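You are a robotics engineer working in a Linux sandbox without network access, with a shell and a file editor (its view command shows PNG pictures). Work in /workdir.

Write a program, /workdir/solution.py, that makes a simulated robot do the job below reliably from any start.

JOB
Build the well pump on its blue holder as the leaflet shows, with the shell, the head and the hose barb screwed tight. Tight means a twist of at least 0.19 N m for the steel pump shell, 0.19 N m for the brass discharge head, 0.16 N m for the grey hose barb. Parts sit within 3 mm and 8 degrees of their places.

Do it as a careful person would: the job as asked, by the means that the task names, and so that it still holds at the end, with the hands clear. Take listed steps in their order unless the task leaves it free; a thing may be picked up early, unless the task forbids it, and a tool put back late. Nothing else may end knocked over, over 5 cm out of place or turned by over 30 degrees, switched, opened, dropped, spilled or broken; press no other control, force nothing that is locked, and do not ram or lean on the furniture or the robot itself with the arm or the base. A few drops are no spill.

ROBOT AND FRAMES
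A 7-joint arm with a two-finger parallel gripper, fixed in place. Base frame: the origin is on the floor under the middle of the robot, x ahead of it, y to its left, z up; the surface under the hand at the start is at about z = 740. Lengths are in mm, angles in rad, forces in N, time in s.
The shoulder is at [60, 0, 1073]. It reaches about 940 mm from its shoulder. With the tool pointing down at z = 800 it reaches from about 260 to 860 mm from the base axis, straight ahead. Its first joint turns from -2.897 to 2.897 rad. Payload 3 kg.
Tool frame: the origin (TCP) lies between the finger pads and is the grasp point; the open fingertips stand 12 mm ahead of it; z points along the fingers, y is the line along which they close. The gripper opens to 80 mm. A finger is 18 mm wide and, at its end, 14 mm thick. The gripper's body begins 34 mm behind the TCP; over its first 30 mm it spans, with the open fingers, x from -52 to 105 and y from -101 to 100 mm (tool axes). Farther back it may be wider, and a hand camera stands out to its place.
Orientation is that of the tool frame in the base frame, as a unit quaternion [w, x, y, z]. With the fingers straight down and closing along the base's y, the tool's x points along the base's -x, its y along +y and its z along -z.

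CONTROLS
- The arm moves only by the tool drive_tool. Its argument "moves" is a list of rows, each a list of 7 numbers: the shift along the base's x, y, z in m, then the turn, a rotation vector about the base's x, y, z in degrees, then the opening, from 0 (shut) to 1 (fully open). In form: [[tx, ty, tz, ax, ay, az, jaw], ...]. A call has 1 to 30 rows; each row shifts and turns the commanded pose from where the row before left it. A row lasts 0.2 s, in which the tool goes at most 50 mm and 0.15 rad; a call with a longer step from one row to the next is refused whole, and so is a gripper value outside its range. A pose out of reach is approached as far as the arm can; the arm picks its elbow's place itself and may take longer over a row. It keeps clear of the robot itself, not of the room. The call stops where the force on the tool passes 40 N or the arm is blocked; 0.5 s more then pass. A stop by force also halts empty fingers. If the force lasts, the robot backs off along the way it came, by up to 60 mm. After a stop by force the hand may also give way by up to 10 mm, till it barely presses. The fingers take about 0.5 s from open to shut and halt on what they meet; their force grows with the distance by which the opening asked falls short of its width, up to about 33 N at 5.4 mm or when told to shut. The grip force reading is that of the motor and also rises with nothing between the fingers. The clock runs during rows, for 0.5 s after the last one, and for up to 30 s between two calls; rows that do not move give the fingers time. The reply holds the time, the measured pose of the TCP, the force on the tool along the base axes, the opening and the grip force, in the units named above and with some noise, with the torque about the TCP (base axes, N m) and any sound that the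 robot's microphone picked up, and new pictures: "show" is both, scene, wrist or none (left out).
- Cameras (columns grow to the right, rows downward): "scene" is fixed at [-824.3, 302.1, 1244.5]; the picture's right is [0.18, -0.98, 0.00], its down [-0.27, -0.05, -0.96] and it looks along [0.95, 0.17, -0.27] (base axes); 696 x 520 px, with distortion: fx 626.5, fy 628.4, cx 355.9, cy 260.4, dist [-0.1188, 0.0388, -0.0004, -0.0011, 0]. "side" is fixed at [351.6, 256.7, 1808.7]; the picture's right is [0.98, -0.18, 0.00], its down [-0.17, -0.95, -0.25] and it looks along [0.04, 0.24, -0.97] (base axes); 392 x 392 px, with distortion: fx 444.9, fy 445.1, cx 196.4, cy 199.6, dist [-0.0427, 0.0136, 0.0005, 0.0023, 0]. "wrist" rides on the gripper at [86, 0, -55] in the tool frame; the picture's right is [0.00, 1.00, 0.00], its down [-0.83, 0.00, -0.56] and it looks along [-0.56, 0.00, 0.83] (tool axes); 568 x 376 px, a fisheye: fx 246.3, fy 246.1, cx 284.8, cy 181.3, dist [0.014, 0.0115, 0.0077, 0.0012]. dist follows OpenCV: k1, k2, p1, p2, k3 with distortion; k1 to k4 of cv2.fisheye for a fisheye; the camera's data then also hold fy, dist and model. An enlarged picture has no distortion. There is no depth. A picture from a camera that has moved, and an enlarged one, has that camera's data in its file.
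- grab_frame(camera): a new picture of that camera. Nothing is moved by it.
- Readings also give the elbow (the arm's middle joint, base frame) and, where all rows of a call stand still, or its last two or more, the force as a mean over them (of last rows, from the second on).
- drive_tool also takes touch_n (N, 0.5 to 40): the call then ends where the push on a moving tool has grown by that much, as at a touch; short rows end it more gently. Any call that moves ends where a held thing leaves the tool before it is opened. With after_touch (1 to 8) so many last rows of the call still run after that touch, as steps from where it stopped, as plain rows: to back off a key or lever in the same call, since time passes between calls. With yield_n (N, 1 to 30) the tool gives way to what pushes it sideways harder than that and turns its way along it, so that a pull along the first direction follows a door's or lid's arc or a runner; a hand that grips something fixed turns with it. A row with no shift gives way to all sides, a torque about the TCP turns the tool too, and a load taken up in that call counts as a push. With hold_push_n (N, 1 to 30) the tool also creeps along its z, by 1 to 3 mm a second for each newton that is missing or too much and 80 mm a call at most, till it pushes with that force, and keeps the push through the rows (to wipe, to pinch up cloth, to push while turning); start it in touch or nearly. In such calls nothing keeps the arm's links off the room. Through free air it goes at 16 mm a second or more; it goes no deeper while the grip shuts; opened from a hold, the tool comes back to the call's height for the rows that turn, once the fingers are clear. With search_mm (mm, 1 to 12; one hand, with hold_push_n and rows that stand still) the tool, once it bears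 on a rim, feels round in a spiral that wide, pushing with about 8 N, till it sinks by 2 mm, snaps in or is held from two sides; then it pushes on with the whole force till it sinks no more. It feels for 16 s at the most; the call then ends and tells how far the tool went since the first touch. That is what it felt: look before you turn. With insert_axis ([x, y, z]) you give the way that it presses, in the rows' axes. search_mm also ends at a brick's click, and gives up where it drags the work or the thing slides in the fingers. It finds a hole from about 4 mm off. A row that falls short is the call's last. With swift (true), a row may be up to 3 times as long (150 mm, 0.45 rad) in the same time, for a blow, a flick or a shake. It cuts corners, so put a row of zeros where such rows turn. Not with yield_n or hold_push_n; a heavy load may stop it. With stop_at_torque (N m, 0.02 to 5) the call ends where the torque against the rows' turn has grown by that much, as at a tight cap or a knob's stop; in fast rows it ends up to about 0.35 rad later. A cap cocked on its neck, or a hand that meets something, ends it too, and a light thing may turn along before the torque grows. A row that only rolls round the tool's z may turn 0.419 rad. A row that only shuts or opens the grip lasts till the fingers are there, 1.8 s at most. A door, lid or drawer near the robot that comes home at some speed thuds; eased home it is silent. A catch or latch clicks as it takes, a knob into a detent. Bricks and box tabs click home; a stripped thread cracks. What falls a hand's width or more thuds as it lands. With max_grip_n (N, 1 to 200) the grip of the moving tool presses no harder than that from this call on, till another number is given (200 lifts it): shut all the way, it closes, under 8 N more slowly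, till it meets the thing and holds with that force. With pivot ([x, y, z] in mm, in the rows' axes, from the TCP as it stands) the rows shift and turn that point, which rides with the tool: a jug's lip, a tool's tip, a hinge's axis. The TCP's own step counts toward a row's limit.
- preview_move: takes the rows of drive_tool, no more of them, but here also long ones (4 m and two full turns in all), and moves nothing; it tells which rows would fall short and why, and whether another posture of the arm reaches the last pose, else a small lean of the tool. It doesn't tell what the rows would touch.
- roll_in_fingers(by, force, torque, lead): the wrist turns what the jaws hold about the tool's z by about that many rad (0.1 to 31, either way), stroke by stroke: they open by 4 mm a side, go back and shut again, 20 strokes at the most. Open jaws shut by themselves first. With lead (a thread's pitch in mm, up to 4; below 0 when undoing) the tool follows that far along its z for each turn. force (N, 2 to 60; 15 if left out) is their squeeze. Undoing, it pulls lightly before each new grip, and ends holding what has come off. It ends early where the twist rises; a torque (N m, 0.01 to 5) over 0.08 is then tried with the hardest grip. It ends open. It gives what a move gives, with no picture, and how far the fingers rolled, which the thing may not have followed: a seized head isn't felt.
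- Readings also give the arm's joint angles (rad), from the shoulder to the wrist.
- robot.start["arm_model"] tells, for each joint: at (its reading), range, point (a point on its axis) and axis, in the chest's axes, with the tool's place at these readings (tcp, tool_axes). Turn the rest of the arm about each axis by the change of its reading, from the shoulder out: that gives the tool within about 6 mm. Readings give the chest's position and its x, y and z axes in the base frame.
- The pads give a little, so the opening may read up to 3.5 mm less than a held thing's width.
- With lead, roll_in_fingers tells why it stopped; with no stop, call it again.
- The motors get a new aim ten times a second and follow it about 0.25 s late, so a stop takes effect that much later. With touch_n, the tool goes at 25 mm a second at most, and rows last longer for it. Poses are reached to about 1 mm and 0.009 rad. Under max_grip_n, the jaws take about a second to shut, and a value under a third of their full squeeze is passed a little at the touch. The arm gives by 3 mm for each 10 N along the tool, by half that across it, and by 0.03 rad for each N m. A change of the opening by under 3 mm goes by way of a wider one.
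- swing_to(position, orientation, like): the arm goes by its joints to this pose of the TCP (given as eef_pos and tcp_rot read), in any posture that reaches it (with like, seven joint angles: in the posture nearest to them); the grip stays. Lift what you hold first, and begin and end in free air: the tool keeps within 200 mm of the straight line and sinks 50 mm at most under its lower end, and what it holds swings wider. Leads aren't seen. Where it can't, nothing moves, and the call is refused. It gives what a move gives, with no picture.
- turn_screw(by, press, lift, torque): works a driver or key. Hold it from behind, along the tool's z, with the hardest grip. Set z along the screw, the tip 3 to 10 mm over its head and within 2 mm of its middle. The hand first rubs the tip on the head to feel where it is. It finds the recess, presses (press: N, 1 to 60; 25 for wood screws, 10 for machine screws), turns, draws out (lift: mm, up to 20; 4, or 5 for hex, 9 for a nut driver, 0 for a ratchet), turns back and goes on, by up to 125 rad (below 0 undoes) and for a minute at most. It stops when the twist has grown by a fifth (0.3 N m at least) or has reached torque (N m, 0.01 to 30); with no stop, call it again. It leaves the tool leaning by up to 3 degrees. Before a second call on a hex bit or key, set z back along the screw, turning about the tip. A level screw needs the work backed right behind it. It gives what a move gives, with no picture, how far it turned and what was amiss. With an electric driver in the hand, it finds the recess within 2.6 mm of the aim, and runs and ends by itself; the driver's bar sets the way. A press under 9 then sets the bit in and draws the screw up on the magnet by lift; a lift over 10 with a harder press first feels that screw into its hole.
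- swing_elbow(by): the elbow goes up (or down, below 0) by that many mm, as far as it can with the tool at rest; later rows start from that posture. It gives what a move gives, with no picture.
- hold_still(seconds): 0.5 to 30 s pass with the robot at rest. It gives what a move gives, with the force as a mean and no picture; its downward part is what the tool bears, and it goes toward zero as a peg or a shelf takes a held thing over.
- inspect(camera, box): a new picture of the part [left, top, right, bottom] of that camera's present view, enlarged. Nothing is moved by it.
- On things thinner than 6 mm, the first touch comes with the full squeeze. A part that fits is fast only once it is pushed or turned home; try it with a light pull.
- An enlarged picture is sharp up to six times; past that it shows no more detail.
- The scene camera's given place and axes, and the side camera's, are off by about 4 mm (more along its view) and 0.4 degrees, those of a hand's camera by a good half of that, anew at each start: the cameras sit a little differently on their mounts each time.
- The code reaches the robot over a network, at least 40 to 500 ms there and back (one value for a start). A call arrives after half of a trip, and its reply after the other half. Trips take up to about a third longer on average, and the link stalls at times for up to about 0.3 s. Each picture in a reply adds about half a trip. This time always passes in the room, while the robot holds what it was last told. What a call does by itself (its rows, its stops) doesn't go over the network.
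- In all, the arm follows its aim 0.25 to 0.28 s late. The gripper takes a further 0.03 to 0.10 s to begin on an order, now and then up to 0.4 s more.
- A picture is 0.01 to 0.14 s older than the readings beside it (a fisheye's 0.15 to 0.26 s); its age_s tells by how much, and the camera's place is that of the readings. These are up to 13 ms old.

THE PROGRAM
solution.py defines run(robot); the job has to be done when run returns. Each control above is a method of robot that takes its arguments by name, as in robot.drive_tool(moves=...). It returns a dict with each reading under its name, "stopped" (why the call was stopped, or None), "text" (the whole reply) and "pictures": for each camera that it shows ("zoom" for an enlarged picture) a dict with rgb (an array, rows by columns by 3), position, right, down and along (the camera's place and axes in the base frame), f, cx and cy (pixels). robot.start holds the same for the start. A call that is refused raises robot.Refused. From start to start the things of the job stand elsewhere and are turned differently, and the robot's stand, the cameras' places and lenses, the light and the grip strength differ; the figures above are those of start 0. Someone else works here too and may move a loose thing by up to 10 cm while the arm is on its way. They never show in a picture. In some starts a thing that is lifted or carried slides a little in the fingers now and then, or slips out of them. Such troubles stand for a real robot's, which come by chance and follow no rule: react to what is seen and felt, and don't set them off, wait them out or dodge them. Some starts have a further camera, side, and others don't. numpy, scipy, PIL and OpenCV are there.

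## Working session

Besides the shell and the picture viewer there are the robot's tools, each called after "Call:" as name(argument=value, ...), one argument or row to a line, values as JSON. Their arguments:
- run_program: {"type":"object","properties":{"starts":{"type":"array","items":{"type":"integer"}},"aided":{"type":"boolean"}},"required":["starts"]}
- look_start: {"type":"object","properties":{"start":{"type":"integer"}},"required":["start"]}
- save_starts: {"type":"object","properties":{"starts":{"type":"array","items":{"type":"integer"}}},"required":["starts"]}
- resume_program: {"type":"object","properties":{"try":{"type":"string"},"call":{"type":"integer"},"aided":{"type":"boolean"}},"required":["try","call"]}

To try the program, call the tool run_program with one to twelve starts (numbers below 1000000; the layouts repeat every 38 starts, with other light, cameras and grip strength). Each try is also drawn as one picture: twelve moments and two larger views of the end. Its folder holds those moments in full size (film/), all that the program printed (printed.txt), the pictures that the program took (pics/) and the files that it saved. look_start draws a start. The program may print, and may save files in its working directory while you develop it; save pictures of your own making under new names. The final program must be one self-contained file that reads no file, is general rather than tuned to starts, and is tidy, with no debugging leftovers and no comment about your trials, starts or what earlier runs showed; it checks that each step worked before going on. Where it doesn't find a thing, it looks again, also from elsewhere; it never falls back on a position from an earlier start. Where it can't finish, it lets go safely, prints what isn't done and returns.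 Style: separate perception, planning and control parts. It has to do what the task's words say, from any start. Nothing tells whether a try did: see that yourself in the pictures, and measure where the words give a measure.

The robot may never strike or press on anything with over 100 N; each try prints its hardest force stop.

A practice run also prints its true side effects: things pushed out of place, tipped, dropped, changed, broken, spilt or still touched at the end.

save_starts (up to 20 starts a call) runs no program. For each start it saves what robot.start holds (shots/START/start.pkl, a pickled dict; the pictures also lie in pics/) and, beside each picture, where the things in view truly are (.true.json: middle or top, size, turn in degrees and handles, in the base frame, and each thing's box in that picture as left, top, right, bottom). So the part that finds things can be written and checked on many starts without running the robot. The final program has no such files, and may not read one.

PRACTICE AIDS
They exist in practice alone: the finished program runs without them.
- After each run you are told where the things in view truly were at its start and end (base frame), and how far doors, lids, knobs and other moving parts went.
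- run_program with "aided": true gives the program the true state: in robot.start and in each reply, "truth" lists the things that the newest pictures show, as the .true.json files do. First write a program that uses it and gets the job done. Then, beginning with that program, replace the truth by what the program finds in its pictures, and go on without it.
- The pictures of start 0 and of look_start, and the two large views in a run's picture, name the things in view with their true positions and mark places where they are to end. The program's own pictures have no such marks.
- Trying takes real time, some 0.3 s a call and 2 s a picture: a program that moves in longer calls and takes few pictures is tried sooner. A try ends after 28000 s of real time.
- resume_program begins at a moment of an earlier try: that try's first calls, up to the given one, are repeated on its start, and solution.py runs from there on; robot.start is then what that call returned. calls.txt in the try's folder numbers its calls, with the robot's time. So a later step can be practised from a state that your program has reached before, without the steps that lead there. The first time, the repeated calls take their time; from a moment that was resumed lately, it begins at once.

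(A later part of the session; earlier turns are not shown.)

```bash
cd /workdir && cat src/d_*.py src/e_*.py
```

```text
# =============================================================================
# Perception: the holder, the leaflet and the hand
# =============================================================================

CAMERA_IN_TOOL = Pose(np.array([86.0, 0.0, -55.0]), turn([0, -np.arctan2(0.5627, 0.8267), 0]) @ turn(np.pi / 2 * UP))


def holder_outline(eye):
    bolt_points, bolt_tangents = ring(BOLT_RADIUS, BOLT_TOP - 0.5, 8)
    return outline_of("holder", [
        polygon(rectangle(PLATE_HALF, PLATE_TOP), 14),
        *((bolt_points + place, bolt_tangents) for place in rectangle(BOLT_PLACE, 0)),
        *(line(corner + 76 * UP, corner + SHAFT_TOP * UP, 10) for corner in hexagon(SHAFT_RADIUS, 0))])(eye)


def holder_guesses(picture):
    """Places, with their merit, where a brass part shows over a blue plate of the holder's size."""
    smooth = cv2.GaussianBlur(picture.log, (0, 0), 1.0)
    warmth = smooth[..., 0] - smooth[..., 2]
    warmth -= np.median(warmth)
    blue, brass = ((-warmth - 0.25) / 0.35).clip(0, 1), ((warmth - 0.15) / 0.35).clip(0, 1)
    spots = grid_shifts(950, 8) + BENCH_Z * UP
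    spots = spots[(np.hypot(spots[:, 0], spots[:, 1]) < 950) & picture.shows(spots)]

    def share(colour, radius, z):
        return sample(colour, picture.project(spots[:, None] + ring(radius, z, 10)[0])).mean(axis=1)

    merit = share(blue, 44, PLATE_TOP) * share(brass, 14, 62) * (1 - share(blue, 100, 0)) ** 2
    guesses = []
    while len(guesses) < 3 and merit.max(initial=0) > 0.1:
        best = merit.argmax()
        guesses.append((float(merit[best]), spots[best]))
        merit[np.linalg.norm(spots - spots[best], axis=1) < 120] = 0
    return guesses


def fit_holder(picture, guess):
    """The holder near a guess, its y axis pointing away from the robot."""
    nearer = [spot for _, spot in holder_guesses(picture) if gap(spot, guess) < 100]
    place = fit_standing(picture, outline_of("holder"), standing(nearer[0] if nearer else guess), 25).pose.p
    plate = polygon(rectangle(PLATE_HALF, PLATE_TOP), 20)
    pose = best_placement([picture], plate, [standing(place, yaw=bearing_of(place) - yaw)
                                             for yaw in rad(np.arange(0, 180, 1.5))], np.zeros((1, 3)), 2.0)
    return fit_pose([picture], holder_outline, pose, (5, 5, 5, 0, 0, 0.05), reach=4)


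def leaflet_outline(eye=None):
    return polygon(LEAFLET_CORNERS, 20)


def fit_leaflet(frames, holder):
    """The leaflet's board, which stands on the far side of the holder."""
    poses = [holder @ standing((0, 210), 0, yaw) for yaw in rad(np.arange(-15, 16, 1.5))]
    pose = best_placement(frames, leaflet_outline(), poses, grid_shifts(140, 5, holder.R.T[:2]), 1.5)
    return fit_pose(frames, leaflet_outline, pose, (8, 8, 0, 0, 0, 0.03), reach=6)


def vane_edges():
    """The two top edges of each of an impeller's six curved vanes."""
    r, start = (v.ravel() for v in np.meshgrid(np.linspace(9.5, 17.5, 7), np.arange(6)[:, None] * 60 + [-93.9, -88.7]))
    sweep = rad(4.72)
    out = np.array([heading_vector(angle) for angle in rad(start) + sweep * r])
    return r[:, None] * out + 5.9 * UP, unit(out + sweep * r[:, None] * np.cross(UP, out))


def fingertip_outline(opening):
    """The crisp edges of the two finger pads, in the tool frame."""
    edges = [((5, 1.5, 12.3), (5, 9, 12.3)), ((-9, 0.5, -5.7), (-9, 8, -5.7)), ((9, 9.1, -6), (9, 9.1, 9))]
    curves = joined([line(*(np.add(ends, [0, opening / 2, 0]) * [1, side, 1]), 16)
                     for ends in edges for side in (-1, 1)])
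    return lambda eye: curves


def fingertip_mount(picture, tool, opening):
    """The shift of the camera on its mount with which the fingertips show where they are."""
    outline = fingertip_outline(opening)
    shifts = np.concatenate([grid_shifts(5, 0.5, picture.given.R.T[:2]) + depth * picture.given.R[:, 2]
                             for depth in range(-6, 7, 2)])
    seen = fit_pose([picture], outline, tool.shifted(best_shift(picture, outline, tool, shifts, 2.0)),
                    (3, 3, 3, 0, 0, 0))
    return np.r_[(tool.p - seen.pose.p) @ picture.given.R, 0, 0, 0]


# =============================================================================
# Perception: loose parts and other things on the bench
# =============================================================================

@dataclass(eq=False)
class Part:
    kind: str
    pose: Pose
    score: float = 1.0
    tipped: bool = False

    @property
    def grip(self):
        return (TIPPED_GRIPS if self.tipped else GRIPS)[self.kind]

    @property
    def middle(self):
        return self.pose.to_world(SHAPES[self.kind].height / 2 * UP)

    def at(self, pose):
        return Part(self.kind, pose, self.score, self.tipped)

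    def spine(self):
        """Points of the part's axis: one if it stands, several if it lies."""
        return thinned(self.pose.to_world(np.linspace(0, SHAPES[self.kind].height * UP, 5)), 8)

    def hull(self):
        """Points whose convex hull is the part's."""
        section = SHAPES[self.kind].section
        return self.pose.to_world(np.concatenate([ring(radius, z, 16)[0] for radius, z in section]))


# For each kind, in the order of the search: a ring (radius, height) on its upper face, and the
# least and most by which brightness, warmth and greenness there differ from the bench round it.
LOOKS = {
    "shell": ((15, 108), (-2.0, -0.2, -0.15), (-0.3, 0.35, 0.15)),
    "head": ((13, 44), (-0.9, 0.45, 0.05), (0.8, 1.4, 0.4)),
    "bearing": ((17, 10), (-0.8, -0.35, 0.15), (0.2, 0.1, 1.0)),
    "poppet": ((3, 24), (-0.8, 0.6, -0.3), (0.3, 2.2, 0.2)),
    "diffuser": ((15, 24), (-1.4, -0.15, -0.1), (-0.3, 0.15, 0.05)),
    "impeller": ((12, 3), (-0.4, 0.05, -0.03), (0.6, 0.35, 0.12)),
    "barb": ((15, 16), (-0.6, -0.2, -0.1), (0.15, 0.05, 0.05)),
    "screen": ((12, 0), (-0.4, -0.1, -0.06), (0.15, 0.1, 0.06)),
}
CLEAR_SIGHTING, FAIR_SIGHTING = 0.72, 0.55
TIPPED_ALLOWANCE = 0.05     # by how much a tipped part's edges match less well than an upright one's
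TINTS = np.array([[1 / 3, 1 / 3, 1 / 3], [1, 0, -1], [-0.5, 1, -0.5]], np.float32).T


class RimFinder:
    """Lays a picture onto the bench's plane, one pixel to a mm, where level rims are circles."""

    def __init__(self, picture, bench_z, half=230):
        ray = picture.pose.R @ np.r_[(picture.size / 2 - picture.centre) / picture.focal, 1]
        middle = picture.pose.p + ray * (bench_z - picture.pose.p[2]) / min(ray[2], -0.3)
        self.spots = grid_shifts(half, 1.0).reshape(2 * half + 1, -1, 3) + [*middle[:2], bench_z]
        self.picture, self.eye = picture, picture.pose.p - self.spots[0, 0]
        pixels = picture.project(self.spots)
        flat = sample(cv2.GaussianBlur(picture.log, (0, 0), 0.4 * picture.scale_at(middle)), pixels)
        flat = cv2.GaussianBlur(flat, (0, 0), 0.8)
        free = cv2.erode(sample(picture.free, pixels), np.ones((5, 5))) > 0.99
        gx, gy = cv2.Sobel(flat, -1, 1, 0), cv2.Sobel(flat, -1, 0, 1)
        xx, yy, xy = ((a * b).sum(axis=-1) for a, b in ((gx, gx), (gy, gy), (gx, gy)))
        grain = np.percentile((xx + yy)[free], 35) if free.any() else 1.0
        weight = (free / (xx + yy + 9 * grain + 1e-3)).astype(np.float32)
        self.directions = (xx - yy) * weight, 2 * xy * weight

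    def rim(self, radius, z):
        """For each spot, how well the edges run along a rim that is centred over it."""
        grow = self.eye[2] / max(self.eye[2] - z, 0.3 * self.eye[2])
        reach = int(radius * grow) + 2
        y, x = np.mgrid[-reach:reach + 1, -reach:reach + 1]
        band = (1 - np.abs(np.hypot(x, y) - radius * grow)).clip(0)
        match = sum(cv2.filter2D(direction, -1, band * wave(2 * np.arctan2(y, x)) / band.sum())
                    for direction, wave in zip(self.directions, (np.cos, np.sin)))
        return cv2.warpAffine(match, np.c_[grow * np.eye(2), (1 - grow) * self.eye[:2]], match.shape[::-1],
                              flags=cv2.INTER_LINEAR | cv2.WARP_INVERSE_MAP)

    def places(self, kind):
        """The spots where a part of this kind may stand, the likeliest first."""
        match = np.mean([self.rim(*rim) for rim in SHAPES[kind].rims], axis=0)
        peaks = (match >= cv2.dilate(match, np.ones((9, 9)))) & (match > 0.3)
        places = self.spots[peaks][np.argsort(-match[peaks])[:40]]
        misfits = (colour_misfit(self.picture, kind, place) for place in places)
        return [place for place, misfit in zip(places, misfits) if misfit is not None and misfit < 0.2]


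def colour_misfit(picture, kind, place):
    """By how much the colour at a place lies outside of what this kind shows; None if out of view."""
    face_ring, least, most = LOOKS[kind]
    face = place + ring(*face_ring, 16)[0]
    bench = place + np.concatenate([ring(radius, 0, 24)[0] for radius in (35, 45, 60)])
    face, bench = face[picture.shows(face)], bench[picture.shows(bench)]
    if len(face) < 10 or len(bench) < 10:
        return None
    tint = (np.median(picture.colours(face), axis=0) - np.median(picture.colours(bench), axis=0)) @ TINTS
    return float(np.abs(tint - tint.clip(least, most)).sum())


def sighting(picture, kind, place, span=2.0):
    """The best upright part of this kind within span of the place; None if that is out of view."""
    shape, eye = SHAPES[kind], picture.pose.p - place
    misfit = colour_misfit(picture, kind, place)
    if misfit is None:
        return None
    curves = turned_edges(shape, eye)
    curve_of = np.repeat(np.arange(len(curves)), [len(points) for points, _ in curves])
    points, tangents = joined(curves)
    facing = ~shape.hides(points, eye)
    seen = facing & picture.shows(place + points)
    if seen.sum() < 0.7 * facing.sum():
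        return None
    shifts = grid_shifts(span, 0.67)
    support = shift_support(picture, place + points[seen], tangents[seen], shifts)
    best = support.mean(axis=1).argmax()
    weakest = min((support[best, curve_of[seen] == rim].mean() for rim in range(len(shape.rims))
                   if (curve_of[seen] == rim).sum() >= 12), default=0.0)
    return Part(kind, Pose(place + shifts[best], np.eye(3)), (support[best].mean() + weakest) / 2 - min(misfit, 0.5))


def agreed_sighting(stations, kind, place):
    """The part as the two best stations see it; each station is a list of pictures."""
    seen = [max(filter(None, (sighting(picture, kind, place) for picture in pictures)),
                key=lambda part: part.score, default=None) for pictures in stations]
    seen = sorted(filter(None, seen), key=lambda part: -part.score)[:2]
    if not seen:
        return None
    score = np.mean([part.score for part in seen]) - 0.05 * (len(seen) < 2)
    return Part(kind, seen[0].pose.toward(seen[-1].pose, 0.5), score)


def find_parts(stations, wanted, holder, bare=None):
    """The parts in the stations' pictures, at most as many of each kind as are wanted.

    Clear sightings come first. What is found is marked as hidden in the pictures, so that it
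    isn't taken for something else too. Tipped parts are sought last, given the bare bench's EdgeMap.
    """
    pictures = sum(stations, [])
    finders = [RimFinder(picture, holder.p[2]) for picture in pictures]
    found, places = [], {}

    def missing(kind):
        return wanted.get(kind, 0) > sum(part.kind == kind for part in found)

    def vacant(kind, place):
        return ((np.abs(holder.to_local(place)[:2]) > PLATE_HALF).any()
                and all(gap(place, part.middle) > SHAPES[kind].radius + SHAPES[part.kind].radius - 5 for part in found))

    for least in np.linspace(CLEAR_SIGHTING, FAIR_SIGHTING, 3):
        for kind in filter(missing, LOOKS):
            if kind not in places:
                places[kind] = thinned([place for finder in finders for place in finder.places(kind)], 3)
            parts = [agreed_sighting(stations, kind, place) for place in places[kind] if vacant(kind, place)]
            if bare and least == FAIR_SIGHTING:
                parts += [tipped_sighting(stations, kind, place)
                          for place in EdgeMap(pictures, holder).new_places(bare, SHAPES[kind].size)[:10]]
            for part in sorted(filter(None, parts), key=lambda part: -part.score):
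                if part.score > least and missing(kind) and (part.tipped or vacant(kind, part.pose.p)):
                    found.append(diffuser_by_bore(stations, part) if bare and kind == "diffuser" else part)
                    for picture in pictures:
                        picture.hide(part.hull())
                    if part.tipped:
                        break
    return found


def thinned(places, spacing):
    kept = []
    for place in places:
        if all(gap(place, other) > spacing for other in kept):
            kept.append(place)
    return kept


def exact_outline(kind):
    """A part's outline with all its finer edges."""
    return outline_of(kind, [ring(*rim) for rim in FINE_RIMS[kind]]
                      + ([polygon(hexagon(BORE_RADIUS, 20), 5), vane_edges()] if kind == "impeller" else []))


def spins_of(kind):
    """The turns about its axis from which to start the fit of a part, and how far each may be off."""
    return (rad([0, -12, 12, -24, 24]), 0.3) if kind == "impeller" else ([0.0], 0.0)


def fit_spun(picture, part, spread, reach, axes=None):
    """The best fit of a part near its pose, with the turn of an impeller's bore."""
    spins, play = spins_of(part.kind)
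    return max((fit_pose([picture], exact_outline(part.kind), part.pose.nudged([0, 0, 0, 0, 0, spin]),
                         (*spread, play), reach, axes=axes) for spin in spins), key=lambda fit: fit.match)


def fit_lying(pictures, kind, pose):
    return fit_pose(pictures, exact_outline(kind), pose, (3, 3, 1, 0.02, 0.02, 0.15), reach=2.5, axes=np.eye(3))


def fit_close(picture, part):
    """The exact pose of a part on the bench from near by."""
    found = fit_standing(picture, outline_of(part.kind), part.pose, 5).pose
    return max((fit_lying([picture], part.kind, pose) if part.tipped
                else fit_spun(picture, part.at(pose), (2, 2, 0, 0, 0), 1.5)
                for pose in (found, found.toward(part.pose, 0.5), part.pose)), key=lambda fit: fit.match)


def fit_held(picture, part, tool):
    """The pose of a part in the fingers, which may have slid along them or swivelled between them."""
    def pad_axes(pose):
        along = unit(np.cross(tool.R[:, 1], pose.R[:, 2]))
        return np.c_[along, np.cross(pose.R[:, 2], along), pose.R[:, 2]]

    near = fit_spun(picture, part, (2, 0.7, 0, 0, 0.03), 2, pad_axes(part.pose))
    swivel = np.linalg.norm(near.pose.R[:, 2] - part.pose.R[:, 2])
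    if swivel * SHAPES[part.kind].height < 1.0:
        near = fit_spun(picture, part, (2, 0.7, 0, 0, 0), 2, pad_axes(part.pose))
    steady = gap(near.pose.p, part.pose.p) < 1.5
    if steady and near.match > 0.6:
        return near
    grip, outline = tool.inverse() @ near.pose, exact_outline(part.kind)
    fits = [fit_spun(picture, part.at(part.pose.shifted(-slide * UP)), (2, 0.7, 2, 0, 0.03), 2, pad_axes(part.pose))
            for slide in (2, 4, 6, 9)]
    for swivel in rad(np.arange(-20, 21, 5)):
        pose = tool.nudged([0, 0, 0, 0, swivel, 0]) @ grip
        pose = pose.shifted(best_shift(picture, outline, pose, grid_shifts(12, 0.8, tool.R.T[::2]), 2.5))
        fits.append(fit_pose([picture], outline, pose, (3, 0.5, 3, 0, 0.1, spins_of(part.kind)[1]), 2, axes=pad_axes(pose)))
    wide = max(fits, key=lambda fit: fit.match)
    return wide if wide.match > near.match + 0.1 * steady else near


def fit_on_axis(picture, kind, holder, heights):
    """The best fit of a part that is threaded on the pump's axis at one of the heights."""
    def outline(eye):
        points, tangents = outline_of(kind)(eye)
        seen = ~SHAPES["holder"].hides(points + span.mean() * UP, eye + span.mean() * UP)
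        return points[seen], tangents[seen]

    fits = []
    for span in np.array_split(heights, max(1, len(heights) // 16)):
        pose = holder.shifted(span[0] * UP)
        pose = pose.shifted(best_shift(picture, outline, pose, (span - span[0])[:, None] * UP, 2.0))
        fits.append(fit_pose([picture], outline, pose, (0.5, 0.5, 3, 0.05, 0.05, 0), reach=1.5))
    return max(fits, key=lambda fit: fit.match)


def resting_pose(kind, place, axes):
    """The pose of a part with the given axes that touches the bench, with its middle over a place on it."""
    part = Part(kind, Pose(np.zeros(3), axes))
    return part.pose.shifted(place - [*part.middle[:2], part.hull()[:, 2].min()])


class EdgeMap:
    """How many edges the pictures show round each spot of the bench."""
    CELL = 6.0

    def __init__(self, pictures, holder):
        self.spots = holder.to_world(grid_shifts(540, self.CELL))
        points = self.spots + 15 * UP
        total, views = np.zeros((2, len(points)))
        for picture in pictures:
            shown = picture.shows(points)
            if shown.any():
                strength = sum(slope * slope for slope in picture.slopes(1.0)).sum(axis=-1)
                edges = strength / (strength + 5.0 ** 2) * cv2.erode(picture.free, np.ones((7, 7)))
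                edges = cv2.GaussianBlur(edges, (0, 0), self.CELL * picture.scale_at(points[shown].mean(axis=0)))
                total += shown * sample(edges, picture.project(points))
                views += shown
        self.density = (total / (views + 0.5)).reshape(int(np.sqrt(len(points))), -1)

    def new_places(self, earlier, size):
        """The places where a thing of about this size has turned up since an earlier map, the likeliest first."""
        gain = cv2.GaussianBlur(self.density - earlier.density, (0, 0), 0.4 * size / self.CELL)
        peaks = ((gain >= cv2.dilate(gain, np.ones((7, 7)))) & (gain > 0.02)).ravel()
        return self.spots[peaks][np.argsort(-gain.ravel()[peaks])]


def best_views(stations, kind, place):
    """The pictures, from two stations at most, that best show a part at a place."""
    surround = place + ring(SHAPES[kind].size, SHAPES[kind].radius, 12)[0]

    def merit(picture):
        return picture.shows(surround).mean() ** 2 * picture.scale_at(place)

    pictures = sorted((max(views, key=merit) for views in stations), key=merit, reverse=True)
    return [picture for picture in pictures[:2] if merit(picture) > 0.3]


def upside_down(kind, pose):
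    return pose.nudged([0, 0, SHAPES[kind].height, np.pi, 0, 0])


def diffuser_by_bore(stations, part):
    """The diffuser as seen, or turned over if its bore shows that it stands upside down."""
    pictures = best_views(stations, part.kind, part.pose.p)
    seen, over = (fit_lying(pictures, part.kind, pose) for pose in (part.pose, upside_down(part.kind, part.pose)))
    return Part(part.kind, over.pose, part.score, over.pose.tilt > 1) if over.match > seen.match + 0.15 else part


def shell_by_label(pictures, pose):
    """The shell's pose as given or with its ends swapped, whichever has the label in its place."""
    shape = SHAPES["shell"]
    band = np.concatenate([ring(shape.radius, z)[0] for z in LABEL_HEIGHTS])

    def blueness(pose):
        colours = np.concatenate([picture.colours(pose.to_world(band[~shape.hides(band, pose.to_local(picture.pose.p))]))
                                  for picture in pictures])
        return np.mean(colours[:, 2] - colours[:, 0])

    return max(pose, upside_down("shell", pose), key=blueness)


def tipped_sighting(stations, kind, place):
    """The best fit of a part of this kind that lies near a place; None unless two stations show that."""
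    shape, outline, pictures = SHAPES[kind], exact_outline(kind), best_views(stations, kind, place)
    if len(pictures) < 2:
        return None
    shifts, tried = grid_shifts(0.8 * shape.size, 2.0 + shape.size / 60), []
    for tilt in RESTING_TILTS[kind]:
        for heading in np.arange(0, 2 * np.pi, 6 / shape.size)[:1 if tilt == 180 else None]:
            pose, support = resting_pose(kind, place, turn(heading * UP) @ turn([0, rad(tilt), 0])), 0.0
            for picture in pictures:
                points, tangents = (curve[::3] for curve in outline(pose.to_local(picture.pose.p)))
                support += shift_support(picture, pose.to_world(points), tangents @ pose.R.T, shifts, 1.5).mean(axis=1)
            tried.append((support.max(), pose.shifted(shifts[support.argmax()])))
    best = max((fit_lying(pictures, kind, pose) for _, pose in sorted(tried, key=lambda entry: -entry[0])[:6]),
               key=lambda fit: fit.match)
    pose = shell_by_label(pictures, best.pose) if kind == "shell" else best.pose
    return Part(kind, pose, best.match + TIPPED_ALLOWANCE, tipped=True)


def find_clutter(frames, holder):
    """Posts (x, y, radius, top) that cover whatever stands out in colour in all of the frames."""
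    spots = holder.to_world(grid_shifts(600, 20))
    heights = np.arange(8, 120, 10)
    cells = spots[:, None] + heights[:, None] * UP
    votes, views = np.zeros((2, *cells.shape[:2]))
    for frame in frames:
        hue = (128 + 80 * cv2.GaussianBlur(frame.log, (0, 0), 1.0) @ TINTS).clip(0, 255).astype(np.uint8)
        odd = cv2.absdiff(hue, cv2.medianBlur(hue, 141))[..., 1:].max(axis=-1) > 80 * 0.22
        busy = cv2.morphologyEx(frame.log, cv2.MORPH_GRADIENT, np.ones((7, 7)))
        odd = cv2.dilate(np.float32(odd & (busy.max(axis=-1) > 0.3)), np.ones((7, 7)))
        shown = frame.shows(cells)
        views += shown
        votes += shown * (sample(odd, frame.project(cells)) > 0.5)
    filled = np.cumprod((votes == views) & (views > (heights > 20)), axis=1).sum(axis=1)
    square = filled.reshape(int(np.sqrt(len(filled))), -1)
    filled = grey_opening(square, size=(2, 2)).ravel()
    return np.c_[spots[:, :2], np.full(len(spots), 12.0), holder.p[2] + 10 * filled + 5][filled > 0]
```

```bash
cd /workdir && cat src/f_*.py
```

```text
# =============================================================================
# Planning: the arm's reach and the room it needs
# =============================================================================

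def lattice(xs, ys, zs, radius):
    """Balls (x, y, z, radius) on a grid."""
    return np.array([[x, y, z, radius] for x in xs for y in ys for z in zs], float)


def string(a, b, count, radius):
    """Balls (x, y, z, radius) along a line."""
    return np.c_[np.linspace(a, b, count), np.full(count, float(radius))]


def swollen(balls, margin):
    return np.concatenate(balls) + [0, 0, 0, margin]


# The hand in the tool frame, and the links from the shoulder with all joints at zero.
PALM_ROW = np.linspace(-92, 92, 13)
HAND_BALLS = swollen([
    lattice((-9, 9), PALM_ROW, (-44.5,), 10), lattice((-12, 12), PALM_ROW, (-62,), 10),
    lattice((-16, 16), PALM_ROW, (-80, -92), 10), lattice((-34, -44), (-8, 8), (-54, -64, -74), 8),
    *(lattice((x,), (-6, 6), (z,), 7) for x, z in ((85, -65), (95, -58), (102, -68), (91, -75))),
    string((30, 0, -95), (82, 0, -73), 6, 7), string((0, 0, -138), (0, 0, -200), 3, 47),
    lattice((-10, 10), (-50, -68), (-130,), 22), string((0, 50, -115), (0, 92, -115), 4, 13)], 2.5)
FINGER_BALLS = swollen([lattice((-6, 0, 6), (3, 11), (9, 2, -5), 3),
                        lattice((-5, 5), (13, 22), (-13, -21, -29), 5)], 1.5)
LINK_BALLS = {
    2: swollen([string((0, 0, 150), (0, 0, 256), 3, 62), lattice((82, 82), (-50, 0, 50), (316,), 58)], 12),
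    3: swollen([string((60, 0, 340), (0, 0, 420), 3, 62)], 12),
    4: swollen([string((0, 0, 440), (0, 0, 490), 2, 60), string((0, 45, 520), (0, 50, 530), 2, 50),
                string((0, 80, 560), (0, 92, 650), 4, 34), lattice((0,), (45, 75), (700,), 53)], 6),
    5: swollen([lattice((0, -44), (0,), (700,), 53), lattice((-88,), (0,), (670, 715), 52)], 5),
}
ROBOT_POSTS = np.array([[-160.0, 175.0, 40.0, 2000.0]])     # the camera mast: x, y, radius, top
TRUNK_RADIUS, TRUNK_TOP = 115.0, 1200.0


def hand_balls(opening, held=None):
    """The hand as balls in the tool frame; held is a Part whose pose is in that frame."""
    fingers = FINGER_BALLS + [0, opening / 2, 0, 0]
    balls = [HAND_BALLS, fingers, fingers * [1, -1, 1, 1]]
    if held is not None:
        shape = SHAPES[held.kind]
        points = np.concatenate([ring(shape.radius - 5, z, 12)[0]
                                 for z in np.linspace(5, shape.height - 5, int(shape.height / 15) + 2)])
        balls.append(np.c_[held.pose.to_world(points), np.full(len(points), 9.0)])
    return np.concatenate(balls)


class Obstacles:
    """The bench with upright posts (x, y, radius, top) and boxes (pose, half size) on it."""

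    def __init__(self, posts, boxes):
        self.posts = np.concatenate([np.reshape(posts, (-1, 4)), ROBOT_POSTS])
        self.boxes = boxes

    def clearance(self, places, axes, balls):
        """For each placement of a body of balls, its least distance from the obstacles."""
        centres = places[:, None] + balls[:, :3] @ axes.transpose(0, 2, 1)
        points, radii = centres.reshape(-1, 3), np.tile(balls[:, 3], len(places))
        distance = np.where(points[:, 2] - radii < BENCH_Z - 1, points[:, 2] - BENCH_Z, np.inf)
        outside = np.maximum(points[:, :2].min(axis=0) - self.posts[:, :2], self.posts[:, :2] - points[:, :2].max(axis=0))
        gaps = np.maximum(outside.max(axis=1) - self.posts[:, 2], points[:, 2].min() - self.posts[:, 3])
        for x, y, radius, top in self.posts[gaps < radii.max() + 40]:
            near = np.flatnonzero(points[:, 2] - radii < top + 40)
            out = np.hypot(points[near, 0] - x, points[near, 1] - y) - radius
            over = points[near, 2] - top
            span = np.where((out > 0) & (over > 0), np.hypot(out, over), np.maximum(out, over))
            distance[near] = np.minimum(distance[near], span)
        for pose, half in self.boxes:
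            out = np.abs(pose.to_local(points)) - half
            distance = np.minimum(distance, np.linalg.norm(out.clip(0), axis=1) + out.max(axis=1).clip(None, 0))
        return (distance - radii).reshape(len(places), -1).min(axis=1).clip(None, 40)


class Chain:
    """The arm's kinematics. Joint angles come in batches, one posture to a row."""

    def __init__(self, start):
        model = start["arm_model"]
        self.low, self.high = np.array(model["range"], float).T
        self.points = np.array(model["point"], float) + start["chest position"]
        self.axes = unit(np.array(model["axis"], float))
        self.tcp = Pose(np.array(model["tcp"], float) + start["chest position"],
                        Rotation.from_matrix(np.array(model["tool_axes"], float).T).as_matrix())
        straight = -np.array([model["at"]], float)
        places, axes = self.links(straight)
        self.tcp = self.tool_pose(straight[0])
        self.points = places[0] + np.einsum("jab,jb->ja", axes[0], self.points)
        self.axes = np.einsum("jab,jb->ja", axes[0], self.axes)
        self.shoulder = self.points[0]

    def links(self, q):
        """How each link is shifted and turned from where it is with all joints at zero."""
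        turns = Rotation.from_rotvec((q[..., None] * self.axes).reshape(-1, 3)).as_matrix().reshape(-1, 7, 3, 3)
        places, axes = [np.zeros((len(q), 3))], [np.eye(3)]
        for joint, point in enumerate(self.points):
            places.append(places[-1] + (axes[-1] @ (point - turns[:, joint] @ point)[..., None])[..., 0])
            axes.append(axes[-1] @ turns[:, joint])
        return np.stack(places[1:], axis=1), np.stack(axes[1:], axis=1)

    def tool(self, q, links=None):
        places, axes = links or self.links(q)
        return places[:, 6] + axes[:, 6] @ self.tcp.p, axes[:, 6] @ self.tcp.R

    def tool_pose(self, q):
        place, axes = self.tool(q[None])
        return Pose(place[0], axes[0])

    def follow(self, q, goal_places, goal_axes, rounds=4, liked=None):
        """Postures that reach the goals from q by the least joint motion, and which of them do."""
        for count in range(rounds + 1):
            places, axes = links = self.links(q)
            place, turned = self.tool(q, links)
            error = np.c_[(goal_places - place) / 400, turn_vector(goal_axes @ turned.transpose(0, 2, 1))]
            if count == rounds:
                return q, np.linalg.norm(error, axis=1) < 0.003
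            spins = np.einsum("njab,jb->nja", axes, self.axes)
            levers = place[:, None] - places - np.einsum("njab,jb->nja", axes, self.points)
            rates = np.concatenate([np.cross(spins, levers) / 400, spins], axis=2)
            drift = 0 * q if liked is None or count > rounds - 5 else 0.15 * (liked - q) * [0, 0, 1, 0, 0.2, 0, 0]
            wanted = error - np.einsum("njk,nj->nk", rates, drift)
            gram = rates.transpose(0, 2, 1) @ rates + 2e-4 * np.eye(6)
            step = drift + (rates @ np.linalg.solve(gram, wanted[..., None]))[..., 0]
            step /= np.maximum(1, np.abs(step).max(axis=1, keepdims=True) / 0.5)
            q = (q + step).clip(self.low, self.high)

    def postures(self, goals):
        """A spread of postures that reach the goals, with the index of each one's goal."""
        seeds, index = [], []
        for number, goal in enumerate(goals):
            out = bearing_of(goal.p - self.shoulder)
            for swing, twist in ((0, 0), (0.9, -0.7), (-0.9, 0.7), (0, 1.5), (0, -1.5), (0, 2.7), (0, -2.7)):
                seeds.append([out - 0.6 * swing, 0.7, swing, 1.6, twist, 0.8, 0])
                index.append(number)
        q, index = np.array(seeds), np.array(index)
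        places, axes = (v[index] for v in stacked(goals))
        left = self.tool(q)[1].transpose(0, 2, 1) @ axes
        roll = np.arctan2(left[:, 1, 0] - left[:, 0, 1], left[:, 0, 0] + left[:, 1, 1])
        middle = (self.low[6] + self.high[6]) / 2
        q[:, 6] = middle + wrap(roll - middle)
        q, reached = self.follow(q, places, axes, 22, liked=q)
        return q[reached], index[reached]

    def slack(self, q):
        """How far each posture is from a joint's limit or a stretched elbow."""
        return np.minimum(np.minimum(q - self.low, self.high - q).min(axis=1), q[:, 3] - 0.5)

    def clearance(self, q, obstacles, balls=None):
        """The least distance from the obstacles of the links, and of the hand if its balls are given."""
        places, axes = links = self.links(q)
        least = np.min([obstacles.clearance(places[:, link], axes[:, link], own + [*self.shoulder, 0])
                        for link, own in LINK_BALLS.items()], axis=0)
        if balls is not None:
            trunk = Obstacles([*obstacles.posts, [*self.shoulder[:2], TRUNK_RADIUS, TRUNK_TOP]], obstacles.boxes)
            least = np.minimum(least, trunk.clearance(*self.tool(q, links), balls))
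        return least


@dataclass
class Visit:
    """A way to bring the tool straight down to a pose: its postures there and above it."""
    choice: int
    pose: Pose
    above: Pose
    posture: np.ndarray
    posture_above: np.ndarray
    cost: float


def plan_visit(chain, obstacles, goals, costs, balls, rise, now, hand_obstacles=None):
    """The best of the goals to come down to from `rise` above it, or None if there is no room."""
    heights = np.linspace(0, rise, int(np.ceil(rise / 15)) + 1)
    places, axes = stacked(goals)
    room = np.full(len(goals), 40.0)
    for height in heights:
        left = np.flatnonzero(room > 0)
        if not len(left):
            return None
        room[left] = np.minimum(room[left], (hand_obstacles or obstacles).clearance(
            places[left] + height * UP, axes[left], balls))
    left = np.flatnonzero(room > 0)
    if not len(left):
        return None
    low, index = chain.postures([goals[number] for number in left])
    if not len(low):
        return None
    index = left[index]
    q, slack, arm_room = low, np.full(len(low), 0.5), np.full(len(low), 40.0)
    for height in np.linspace(0, rise, int(np.ceil(rise / 30)) + 1):
        q, reached = chain.follow(q, places[index] + height * UP, axes[index])
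        slack = np.minimum(slack, np.where(reached, chain.slack(q), -1))
        arm_room = np.minimum(arm_room, chain.clearance(q, obstacles))
    cost = (np.asarray(costs, float)[index] + 0.25 * np.linalg.norm(q - now, axis=1) + 0.5 * np.abs(low[:, 2])
            + 1.5 * (0.3 - q[:, 5]).clip(0) + 3 * np.exp(-slack.clip(0) / 0.15)
            + 4 * np.exp(-room[index] / 5) + 4 * np.exp(-arm_room.clip(0) / 12))
    cost[(slack < 0.05) | (arm_room < 0)] = np.inf
    best = cost.argmin()
    if np.isinf(cost[best]):
        return None
    goal = goals[index[best]]
    return Visit(int(index[best]), goal, goal.shifted(rise * UP), low[best], q[best], float(cost[best]))


def raised_postures(chain, q, obstacles, balls):
    """The postures, by height, through which the tool can rise straight up from q."""
    start = chain.tool_pose(q)
    least = min(0.0, chain.clearance(q[None], obstacles, balls)[0]) - 1
    found, q = {0: q}, q[None]
    for height in range(30, 331, 30):
        q, reached = chain.follow(q, start.p[None] + height * UP, start.R[None])
        if not reached[0] or chain.slack(q)[0] < 0.02 or chain.clearance(q, obstacles, balls)[0] < least:
            break
        found[height] = q[0]
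    return found


def swing_stops(chain, obstacles, balls, corners):
    """The postures at which to break a swing through the corner postures; None if it lacks room."""
    stops = []
    for a, b in zip(corners, corners[1:]):
        path, share = np.linspace(a, b, 25), np.linspace(0, 1, 25)
        room = chain.clearance(path, obstacles, balls)
        margin = 15 * np.sin(np.pi * share) * min(1, np.abs(b - a).max() / 0.4) + min(room[0], 0) * (1 - share ** 2)
        if (room < margin - 1).any():
            return None
        places = chain.tool(path)[0]
        bow = np.linalg.norm(places - np.linspace(places[0], places[-1], 25), axis=1).max()
        sag = min(places[0, 2], places[-1, 2]) - places[:, 2].min()
        stops += list(np.linspace(a, b, 2 + int(np.sqrt(max(bow / 130, sag / 30))))[1:])
    return stops


def plan_route(chain, obstacles, balls, now, goal):
    """How far to rise first, and the postures to swing through to end at or above the goal."""
    starts, ends = (raised_postures(chain, q, obstacles, balls) for q in (now, goal))
    pairs = sorted(((a, b) for a in starts for b in ends if a % 60 == b % 60 == 0), key=sum)
    for a, b in pairs + [(max(starts), max(ends))]:
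        stops = swing_stops(chain, obstacles, balls, [starts[a], ends[b]])
        if stops is not None:
            return a, stops
    a, b = starts[max(starts)], ends[max(ends)]
    for draw_back in (0.3, 0.6, 0.9):
        stops = swing_stops(chain, obstacles, balls, [a, (a + b) / 2 - [0, draw_back, 0, 0, 0, 0, 0], b])
        if stops is not None:
            return max(starts), stops
    return None
```

```bash
cd /workdir && cat src/g_*.py src/h_*.py
```

```text
# =============================================================================
# Planning: the bench as it is known, and what to do on it
# =============================================================================

HEADINGS = rad(np.arange(0, 360, 15))
LEANS = rad([0, 15, 30, 43])
FINE_HEADINGS = rad(np.arange(0, 360, 6))
FINE_LEANS = rad([0, 7, 15, 22, 30, 37, 43, 48, 53, 57])
BENCH_LEANS = rad(np.arange(-35, 56, 5))       # the leans at which the hand stays clear of the bench
PALM_DEPTH = 33.0           # how far behind the TCP the fingers leave room for a part
LOOK_RISE = 130.0           # how far over its grasp the hand stops to look at a part
FULL_OPENING = 80.0
JAW_PLAY = 14.0             # how much wider than a part the fingers come down
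RELEASE_PLAY = 8.0          # how much wider than a part they open on the pump
UNKNOWN_TOP = 275.0         # how high anything may stand on a bench that isn't surveyed yet
LOOSE_TOP = 112.0           # how high a loose part may stand wherever someone has put it


def slab(height):
    return standing((0, 0)), np.array([2000.0, 2000.0, height])


class World:
    """What is known of the bench."""

    def __init__(self):
        self.holder = None
        self.leaflet = None
        self.clutter = []
        self.bare = None            # the EdgeMap of the bench without the kit's parts
        self.kit_area = []          # the places where the kit's parts stood
        self.parts = []
        self.built = []

    def wanted(self):
        """How many parts of each kind are not on the pump yet."""
        return Counter(step.kind for step in STEPS if step not in self.built)

    def missing(self):
        """How many of these are not surely seen on the bench."""
        return self.wanted() - Counter(part.kind for part in self.parts if not part.tipped or part.score > CLEAR_SIGHTING)

    def upright(self, kind):
        return [part for part in self.parts if part.kind == kind and not part.tipped]

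    def tipped(self):
        return [part for part in self.parts if part.tipped]

    def set_clutter(self, posts):
        """Keeps the posts that stand for neither a known part nor the holder."""
        known = [(self.holder.p, 110), *((point, SHAPES[part.kind].radius + 25)
                                         for part in self.parts for point in part.spine())]
        self.clutter = [post for post in posts if all(gap(post, place) > reach for place, reach in known)]

    def pump_posts(self, built, slim=0.0):
        rings = [(50 - slim, 31), (27 - slim, 75), (SHAFT_RADIUS + 0.2, SHAFT_TOP)]
        rings += [(SHAPES[step.kind].radius - slim, step.seat + SHAPES[step.kind].height) for step in built]
        return [[*self.holder.p[:2], radius, self.holder.p[2] + top] for radius, top in rings]

    def fixed_boxes(self):
        """The holder's plate, the leaflet, and whatever may stand behind the kit and beside the leaflet."""
        foot, top = LEAFLET_CORNERS[1:3] * [0, 1, 1]
        board = Pose((foot + top) / 2, turn([np.arctan2(*(top - foot)[:0:-1]), 0, 0]))
        half = np.array([LEAFLET_CORNERS[1, 0] + 6, np.linalg.norm(top - foot) / 2 + 6, 6])
        boxes = [(self.holder, np.r_[PLATE_HALF, 12]), (self.leaflet @ board, half)]
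        area = self.holder.to_local([self.holder.p, *self.kit_area])
        low, high = area.min(axis=0), area.max(axis=0)
        back = self.holder.to_local(self.leaflet.p)[1] - 15
        for x, y in ((low[0] - 555, back), (high[0] + 555, back), (0, max(back, high[1]) + 70)):
            boxes.append((self.holder @ standing((x, y), 0) @ board, np.r_[500, half[1:]]))
        return boxes

    def obstacles(self, without=(), built=None, slim=0.0, floor=0.0):
        """What the arm has to keep off; `built` stands in for the steps done so far."""
        if self.leaflet is None:
            return Obstacles([], [slab(UNKNOWN_TOP)])
        posts = self.pump_posts(self.built if built is None else built, slim) + list(self.clutter)
        for part in self.parts:
            if part not in without:
                top = part.hull()[:, 2].max()
                posts += [[x, y, SHAPES[part.kind].radius + 1.5, top] for x, y, _ in part.spine()]
        return Obstacles(posts, self.fixed_boxes() + [slab(floor)] * (floor > 0))

    def hide_fixed(self, picture):
        """Marks the leaflet and the pump as hidden in a picture."""
        picture.hide(self.leaflet.to_world(LEAFLET_CORNERS))
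        picture.hide(self.holder.to_world(np.r_[rectangle(PLATE_HALF, 0), rectangle(PLATE_HALF, PLATE_TOP)]))
        for _, _, radius, top in self.pump_posts(self.built)[1:]:
            picture.hide(self.holder.to_world(np.r_[ring(radius, 0, 16)[0], ring(radius, top - self.holder.p[2], 16)[0]]))


def view_pose(point, heading, lean, distance, off_axis):
    """The tool pose from which the camera sees the point, off_axis toward its picture's top."""
    camera = Pose(np.zeros(3), hand_axes(heading, lean)) @ CAMERA_IN_TOOL
    ray = camera.R @ [0, -np.sin(off_axis), np.cos(off_axis)]
    return Pose(point - distance * ray - camera.p, hand_axes(heading, lean))


def kept_over(tool, level):
    """The tool pose, raised if need be until the fingertips are just over a level."""
    return tool.at_height(max(tool.p[2], level + 1.5 + np.abs(tool.R[2]) @ [9, 0, 12.3]))


def grasp_pose(part, heading, lean):
    """The tool pose to take a part; a hand that reaches far out takes it nearer the fingertips."""
    short = 5.0 * (lean > rad(45)) * heading_vector(heading)
    tool = Pose(part.pose.to_world(part.grip.height * UP) - short, hand_axes(heading, lean))
    return kept_over(tool, BENCH_Z if part.tipped else part.pose.p[2] + part.grip.ledge)


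def upright_grasps(part, leans):
    """The tool poses to take an upright part, each with a cost."""
    headings = FINE_HEADINGS if leans is FINE_LEANS else HEADINGS
    return [(grasp_pose(part, heading, lean), 2.0 * lean) for lean in leans for heading in headings]


def tipped_grasps(part):
    """The tool poses to take a tipped part across its axis; the less it can then be righted, the more each costs."""
    grasps, hull, axis = [], part.hull(), part.pose.R[:, 2]
    headings = HEADINGS if part.pose.tilt > rad(170) else bearing_of(axis) + np.array([0, np.pi])
    for heading, lean, slide in product(headings, BENCH_LEANS, np.arange(0, part.grip.height, 36)):
        tool = grasp_pose(part, heading, lean).shifted(-slide * axis)
        righted_lean = wrap(lean + np.copysign(part.pose.tilt, heading_vector(heading) @ axis))
        left = abs(righted_lean - np.clip(righted_lean, BENCH_LEANS[0], BENCH_LEANS[-1]))
        fits = tool.to_local(hull)[:, 2].min() > -PALM_DEPTH
        grasps.append((tool, 8 * left + abs(lean) + 0.1 * slide if fits else np.inf))
    return grasps


def settings(held, spot, shoulder):
    """The ways to set the held part down at a spot, each with a cost.

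    A part that was taken up tipped may be let go at a tilt from which it falls upright, or else
    be laid down again with its top toward the robot, from where it is easier to right.
    """
    safe = rad(SAFE_TILTS[held.kind])
    tilts = [safe / 2, safe, *rad(RESTING_TILTS[held.kind])] if held.tipped else []
    outward, ways = unit((spot - shoulder) * [1, 1, 0]), []
    for tilt in [0.0, *tilts, *np.negative(tilts)]:
        for yaw in HEADINGS:
            pose = resting_pose(held.kind, spot, turn(yaw * UP) @ turn(tilt * held.pose.R[1]))
            lies = abs(tilt) > safe
            ways.append((Part(held.kind, pose, tipped=lies), 4 * abs(tilt) + 3 * lies * (1 + pose.R[:, 2] @ outward)))
    return ways


def setting_pose(held, placed):
    return kept_over(placed.pose @ held.pose.inverse(), BENCH_Z)


class Planner:
    """Chooses grasps, places and postures. `now` is the arm's present posture."""

    def __init__(self, chain, world):
        self.chain, self.world = chain, world

    def view(self, point, heading, leans, distance, off_axis, opening, now):
        options = [(side, lean) for side in rad([0, -15, 15, -30, 30, -50, 50]) for lean in rad(leans)]
        return plan_visit(self.chain, self.world.obstacles(floor=LOOSE_TOP),
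                          [view_pose(point, heading + side, lean, distance, off_axis) for side, lean in options],
                          [2.5 * abs(side) + 3 * abs(lean - rad(leans[0])) for side, lean in options],
                          hand_balls(opening), 0, now)

    def grasp(self, part, leans, now, without=(), built=None):
        """The best visit to take a part, if it is upright with one of the leans; or None."""
        goals, costs = zip(*(tipped_grasps(part) if part.tipped else upright_grasps(part, leans)))
        return plan_visit(self.chain, self.world.obstacles(without, built), goals, costs,
                          hand_balls(part.grip.width + JAW_PLAY), LOOK_RISE, now,
                          self.world.obstacles([part, *without], built, slim=4.0 * self.on_pump(part.pose.p)))

    def on_pump(self, place):
        return gap(place, self.world.holder.p) < 10

    def pump_goal(self, held, height, yaw):
        """The tool pose that has the held part on the pump's axis."""
        return self.world.holder @ standing((0, 0), height, yaw) @ held.pose.inverse()

    def lowest_reach(self, step, held):
        """How low the hand can bring the held part on the pump; None if that isn't low enough."""
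        heights = np.arange(step.hover, step.rest - 0.1, -0.5)
        shaft = [*self.world.holder.p[:2], SHAFT_RADIUS + 2.5, self.world.holder.p[2] + SHAFT_TOP + 2.5]
        pump = Obstacles([shaft, *self.world.pump_posts(STEPS[:STEPS.index(step)], slim=4.0)], [])
        room = pump.clearance(*stacked([self.pump_goal(held, height, 0) for height in heights]),
                              hand_balls(GRIPS[step.kind].width + RELEASE_PLAY))
        lowest = max(heights[room < 0.1], default=step.rest - 0.5) + 0.5
        return lowest if lowest <= step.rest + step.glide else None

    def fitting_leans(self, step):
        """The leans of those grasps with which the step's part can be put on."""
        part = Part(step.kind, standing((0, 0)))
        leans = LEANS[:2] if step.kind == "impeller" else LEANS
        return [lean for lean in leans if self.lowest_reach(
            step, Part(step.kind, grasp_pose(part, 0, lean).inverse() @ part.pose)) is not None]

    def placing(self, step, held, now):
        """The visit that puts the held part on, the part's yaw and the lowest height; or None."""
        lowest = self.lowest_reach(step, held)
        if lowest is None:
            return None
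        yaws = HEADINGS[::4] if step.kind == "impeller" else HEADINGS
        visit = plan_visit(self.chain, self.world.obstacles(), [self.pump_goal(held, lowest, yaw) for yaw in yaws],
                           np.zeros(len(yaws)), hand_balls(GRIPS[step.kind].width + RELEASE_PLAY),
                           step.hover - lowest, now, self.world.obstacles(slim=5.0))
        return visit and (visit, yaws[visit.choice], lowest)

    def wrench(self, step, now):
        """The visit to take a part that rests on its thread from straight above."""
        grip = WRENCH_GRIPS[step.kind]
        place = self.world.holder.p + (step.rest + grip.height) * UP
        return plan_visit(self.chain, self.world.obstacles(), [Pose(place, hand_axes(h)) for h in HEADINGS],
                          np.zeros(len(HEADINGS)), hand_balls(grip.width + JAW_PLAY),
                          SHAPES[step.kind].height - grip.height + 30, now, self.world.obstacles(slim=4.0))

    def clear_height(self, tool, held):
        """How high the tool has to rise to be clear of what is under it, with what it holds."""
        near_pump = gap(tool.p, self.world.holder.p) < 150
        top = max(post[3] for post in self.world.pump_posts(self.world.built)) if near_pump else BENCH_Z + LOOSE_TOP
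        return top + 25 + (held.grip.height if held else 0)

    def spare_places(self, kind):
        """Open places within the kit's area, the roomiest and handiest first."""
        holder, posts = self.world.holder, self.world.obstacles().posts
        spots = holder.to_world(grid_shifts(400, 20))
        outline = cv2.convexHull(np.float32([holder.p, *self.world.kit_area])[:, :2].copy())
        spots = spots[[cv2.pointPolygonTest(outline, (x, y), False) > 0 for x, y, _ in spots.tolist()]]
        room = (np.linalg.norm(spots[:, None, :2] - posts[:, :2], axis=2) - posts[:, 2]).min(axis=1) - SHAPES[kind].radius
        apart = np.linalg.norm(spots - holder.p, axis=1)
        reach = np.linalg.norm((spots - self.chain.shoulder)[:, :2], axis=1)
        merit = room.clip(None, 70) + 0.3 * apart.clip(None, 220) - 0.2 * (np.abs(reach - 520) - 120).clip(0)
        order = [index for index in np.argsort(-merit) if room[index] > 18 and apart[index] > 115]
        return thinned(spots[order], 45)

    def parking(self, held, now, keep_free=None):
        """A visit that stands the held part where it is easy to take again, and the part as it is then.

        keep_free is a visit that the part must not be in the way of.
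        """
        step = next(step for step in STEPS if step.kind == held.kind and step not in self.world.built)
        leans, built, shape = self.fitting_leans(step), STEPS[:STEPS.index(step)], SHAPES[held.kind]

        def in_the_way(spot):
            post = Obstacles([[*spot[:2], shape.radius + 20, spot[2] + shape.height + 10]], [])
            postures = np.linspace(keep_free.posture, keep_free.posture_above, 5)
            return self.chain.clearance(postures, post, hand_balls(FULL_OPENING)).min() < 0

        spots, fallback = self.spare_places(held.kind), None
        for spot in (sorted(spots, key=in_the_way) if keep_free else spots)[:14]:
            parts, costs = zip(*settings(held, spot, self.chain.shoulder))
            visit = plan_visit(self.chain, self.world.obstacles(), [setting_pose(held, part) for part in parts],
                               costs, hand_balls(held.grip.width + JAW_PLAY), LOOK_RISE, now)
            if visit is not None:
                placed = parts[visit.choice]
                fallback = fallback or (visit, placed)
                if not placed.tipped and self.grasp(Part(held.kind, standing(spot)), leans, now, built=built):
                    return visit, placed
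        return fallback

    def best_grasp(self, parts, leans, now):
        """The part that is easiest to take and the visit for it, or None."""
        plans = [(part, self.grasp(part, leans, now)) for part in parts]
        return min((plan for plan in plans if plan[1]), key=lambda plan: plan[1].cost, default=None)

    def blocker(self, part, leans, now):
        """A neighbour that keeps the hand from the part, the visit to take it, and the visit that this frees."""
        near = sorted((other for other in self.world.parts if other is not part and gap(other.pose.p, part.pose.p) < 400),
                      key=lambda other: gap(other.pose.p, part.pose.p))
        freed = self.grasp(part, leans, now, without=near)
        if not freed:
            return None
        for other in near[::-1]:
            fewer = [kept for kept in near if kept is not other]
            visit = self.grasp(part, leans, now, without=fewer)
            if visit:
                near, freed = fewer, visit
        plan = self.best_grasp(near, leans, now)
        return plan and (*plan, freed)

    def first_move(self, parts, now):
        """What to stand elsewhere, one of the parts or what blocks one; told as by `blocker`, or None."""
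        for leans in (LEANS, FINE_LEANS):
            plan = self.best_grasp(parts, leans, now)
            plan = (*plan, None) if plan else next(filter(None, (self.blocker(part, leans, now) for part in parts)), None)
            if plan:
                return plan
        return None

    def soon_out_of_reach(self, now):
        """The parts that the growing pump would keep the hand from when their turn comes."""
        parts = []
        for index, step in enumerate(STEPS):
            if step not in self.world.built and step.number > 12:
                gone = [part for part in self.world.parts if part.kind in {done.kind for done in STEPS[:index]}]
                parts += [part for part in self.world.upright(step.kind)
                          if not self.grasp(part, LEANS, now, without=gone, built=STEPS[:index])]
        return parts


# =============================================================================
# Control
# =============================================================================

class Setback(Exception):
    """A step did not work this time."""


class Refusal(Setback):
    """The robot refused a call, and nothing moved."""


def pose_of(reading):
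    w, x, y, z = reading["tcp_rot"]
    return Pose(np.array(reading["eef_pos"], float), Rotation.from_quat([x, y, z, w]).as_matrix())


class Arm:
    """Moves the tool. `aim` is the pose from which the next rows count."""

    def __init__(self, robot):
        self.robot = robot
        self.reading = robot.start
        self.aim = self.pose
        self.jaw = min(self.opening, FULL_OPENING)

    @property
    def pose(self):
        return pose_of(self.reading)

    @property
    def opening(self):
        return self.reading["opening"]

    @property
    def joints(self):
        return np.array(self.reading["joint angles"], float)

    def call(self, control, **arguments):
        """Runs one of the robot's controls and counts on from where the tool then is."""
        try:
            self.reading = getattr(self.robot, control)(**arguments)
        except self.robot.Refused as refusal:
            raise Refusal(f"the robot refused {control}: {refusal}") from refusal
        self.aim = self.pose
        return self.reading

    def drive(self, goal, step=45.0, pause=0, **options):
        """Goes straight to the goal and tells whether it got there."""
        shift, swing = goal.p - self.aim.p, turn_vector(goal.R @ self.aim.R.T)
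        count = int(np.ceil(max(np.linalg.norm(shift) / step, np.linalg.norm(swing) / 0.12, 1)))
        jaw = min(self.jaw / FULL_OPENING, 1.0)
        rows = [[*(shift / count / 1000).tolist(), *np.degrees(swing / count).tolist(), jaw]] * count
        rows += [[0.0] * 6 + [jaw]] * pause
        for first in range(0, len(rows), 30):
            if self.call("drive_tool", moves=rows[first:first + 30], show="none", **options)["stopped"]:
                return False
        if np.linalg.norm(self.pose.p - goal.p) > 8 or np.linalg.norm(turn_vector(self.pose.R @ goal.R.T)) > 0.05:
            return False
        self.aim = goal
        return True

    def move(self, goal, **options):
        if not self.drive(goal, **options):
            raise Setback("the hand was stopped on its way")

    def rise(self, height, **options):
        self.move(self.aim.shifted(height * UP), **options)

    def swing(self, goal, posture):
        x, y, z, w = Rotation.from_matrix(goal.R).as_quat().tolist()
        reply = self.call("swing_to", position=goal.p.tolist(), orientation=[w, x, y, z], like=posture.tolist())
        if reply["stopped"] or np.linalg.norm(self.pose.p - goal.p) > 10:
            raise Setback("the arm was stopped in a swing")
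        self.aim = goal

    def settle(self, goal, tip=np.zeros(3), within=0.35, tries=6):
        """Corrects the aim until the tool, and most exactly its point `tip`, reads as at the goal."""
        self.move(goal)
        for _ in range(tries):
            off, twist = goal.to_world(tip) - self.pose.to_world(tip), turn_vector(goal.R @ self.pose.R.T)
            askew = np.linalg.norm(twist) > 0.008
            if np.hypot(*off[:2]) < within and abs(off[2]) < 0.8 and not askew:
                break
            axes = turn(0.6 * askew * twist) @ self.aim.R
            self.move(Pose(self.aim.to_world(tip) + 0.65 * off - axes @ tip, axes))
        self.aim = goal

    def feel_in(self):
        """Feels round with the shut hand's part, which bears on a rim, until it sinks."""
        self.call("drive_tool", moves=[[0.0] * 7] * 3, show="none", hold_push_n=8, search_mm=4, insert_axis=[0, 0, -1])

    def set_jaws(self, opening, **options):
        self.jaw = min(opening, FULL_OPENING)
        self.drive(self.aim, pause=1, **options)


class Eye:
    """The hand camera, with the error of its mount once that is measured."""

    def __init__(self, arm):
        self.arm = arm
        self.lens = Camera(arm.robot.start["pictures"].get("wrist")
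                           or arm.robot.grab_frame(camera="wrist")["pictures"]["wrist"])
        self.mount = np.zeros(6)

    def picture(self, data, mask_hand=True):
        picture = Picture(data, self.arm.pose @ CAMERA_IN_TOOL)
        picture.pose = picture.given.nudged(self.mount)
        for corners in hand_blocks(self.arm.opening) if mask_hand else ():
            picture.hide(self.arm.pose.to_world(corners))
        return picture

    def frame(self):
        """A picture of the camera's whole view."""
        return self.picture(self.arm.robot.grab_frame(camera="wrist")["pictures"]["wrist"])

    def look(self, point, radius, mask_hand=True):
        """An enlarged picture of the ball round a point."""
        view = self.arm.pose @ CAMERA_IN_TOOL
        half = max(20.0, 1.1 * self.lens.focal[0] * np.arctan2(radius, np.linalg.norm(point - view.p)))
        middle = self.lens.project(point, view).clip(20, self.lens.size - 20)
        box = np.r_[(middle - half).clip(0), np.minimum(middle + half, self.lens.size)].astype(int)
        return self.picture(self.arm.robot.inspect(camera="wrist", box=box.tolist())["pictures"]["zoom"], mask_hand)


def hand_blocks(opening):
    """The corners of the blocks that cover the hand as its camera sees it, in the tool frame."""
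    w = opening / 2
    blocks = [((-9.5, 9.5), (w - 0.3, w + 15), (-8, 12.5)), ((-11, 11), (w + 5, w + 28), (-36, -6)),
              ((-22, 22), (0, 104), (-60, -33))]
    return [lattice(xs, side * np.array(ys), zs, 0)[:, :3] for xs, ys, zs in blocks for side in (-1, 1)]
```

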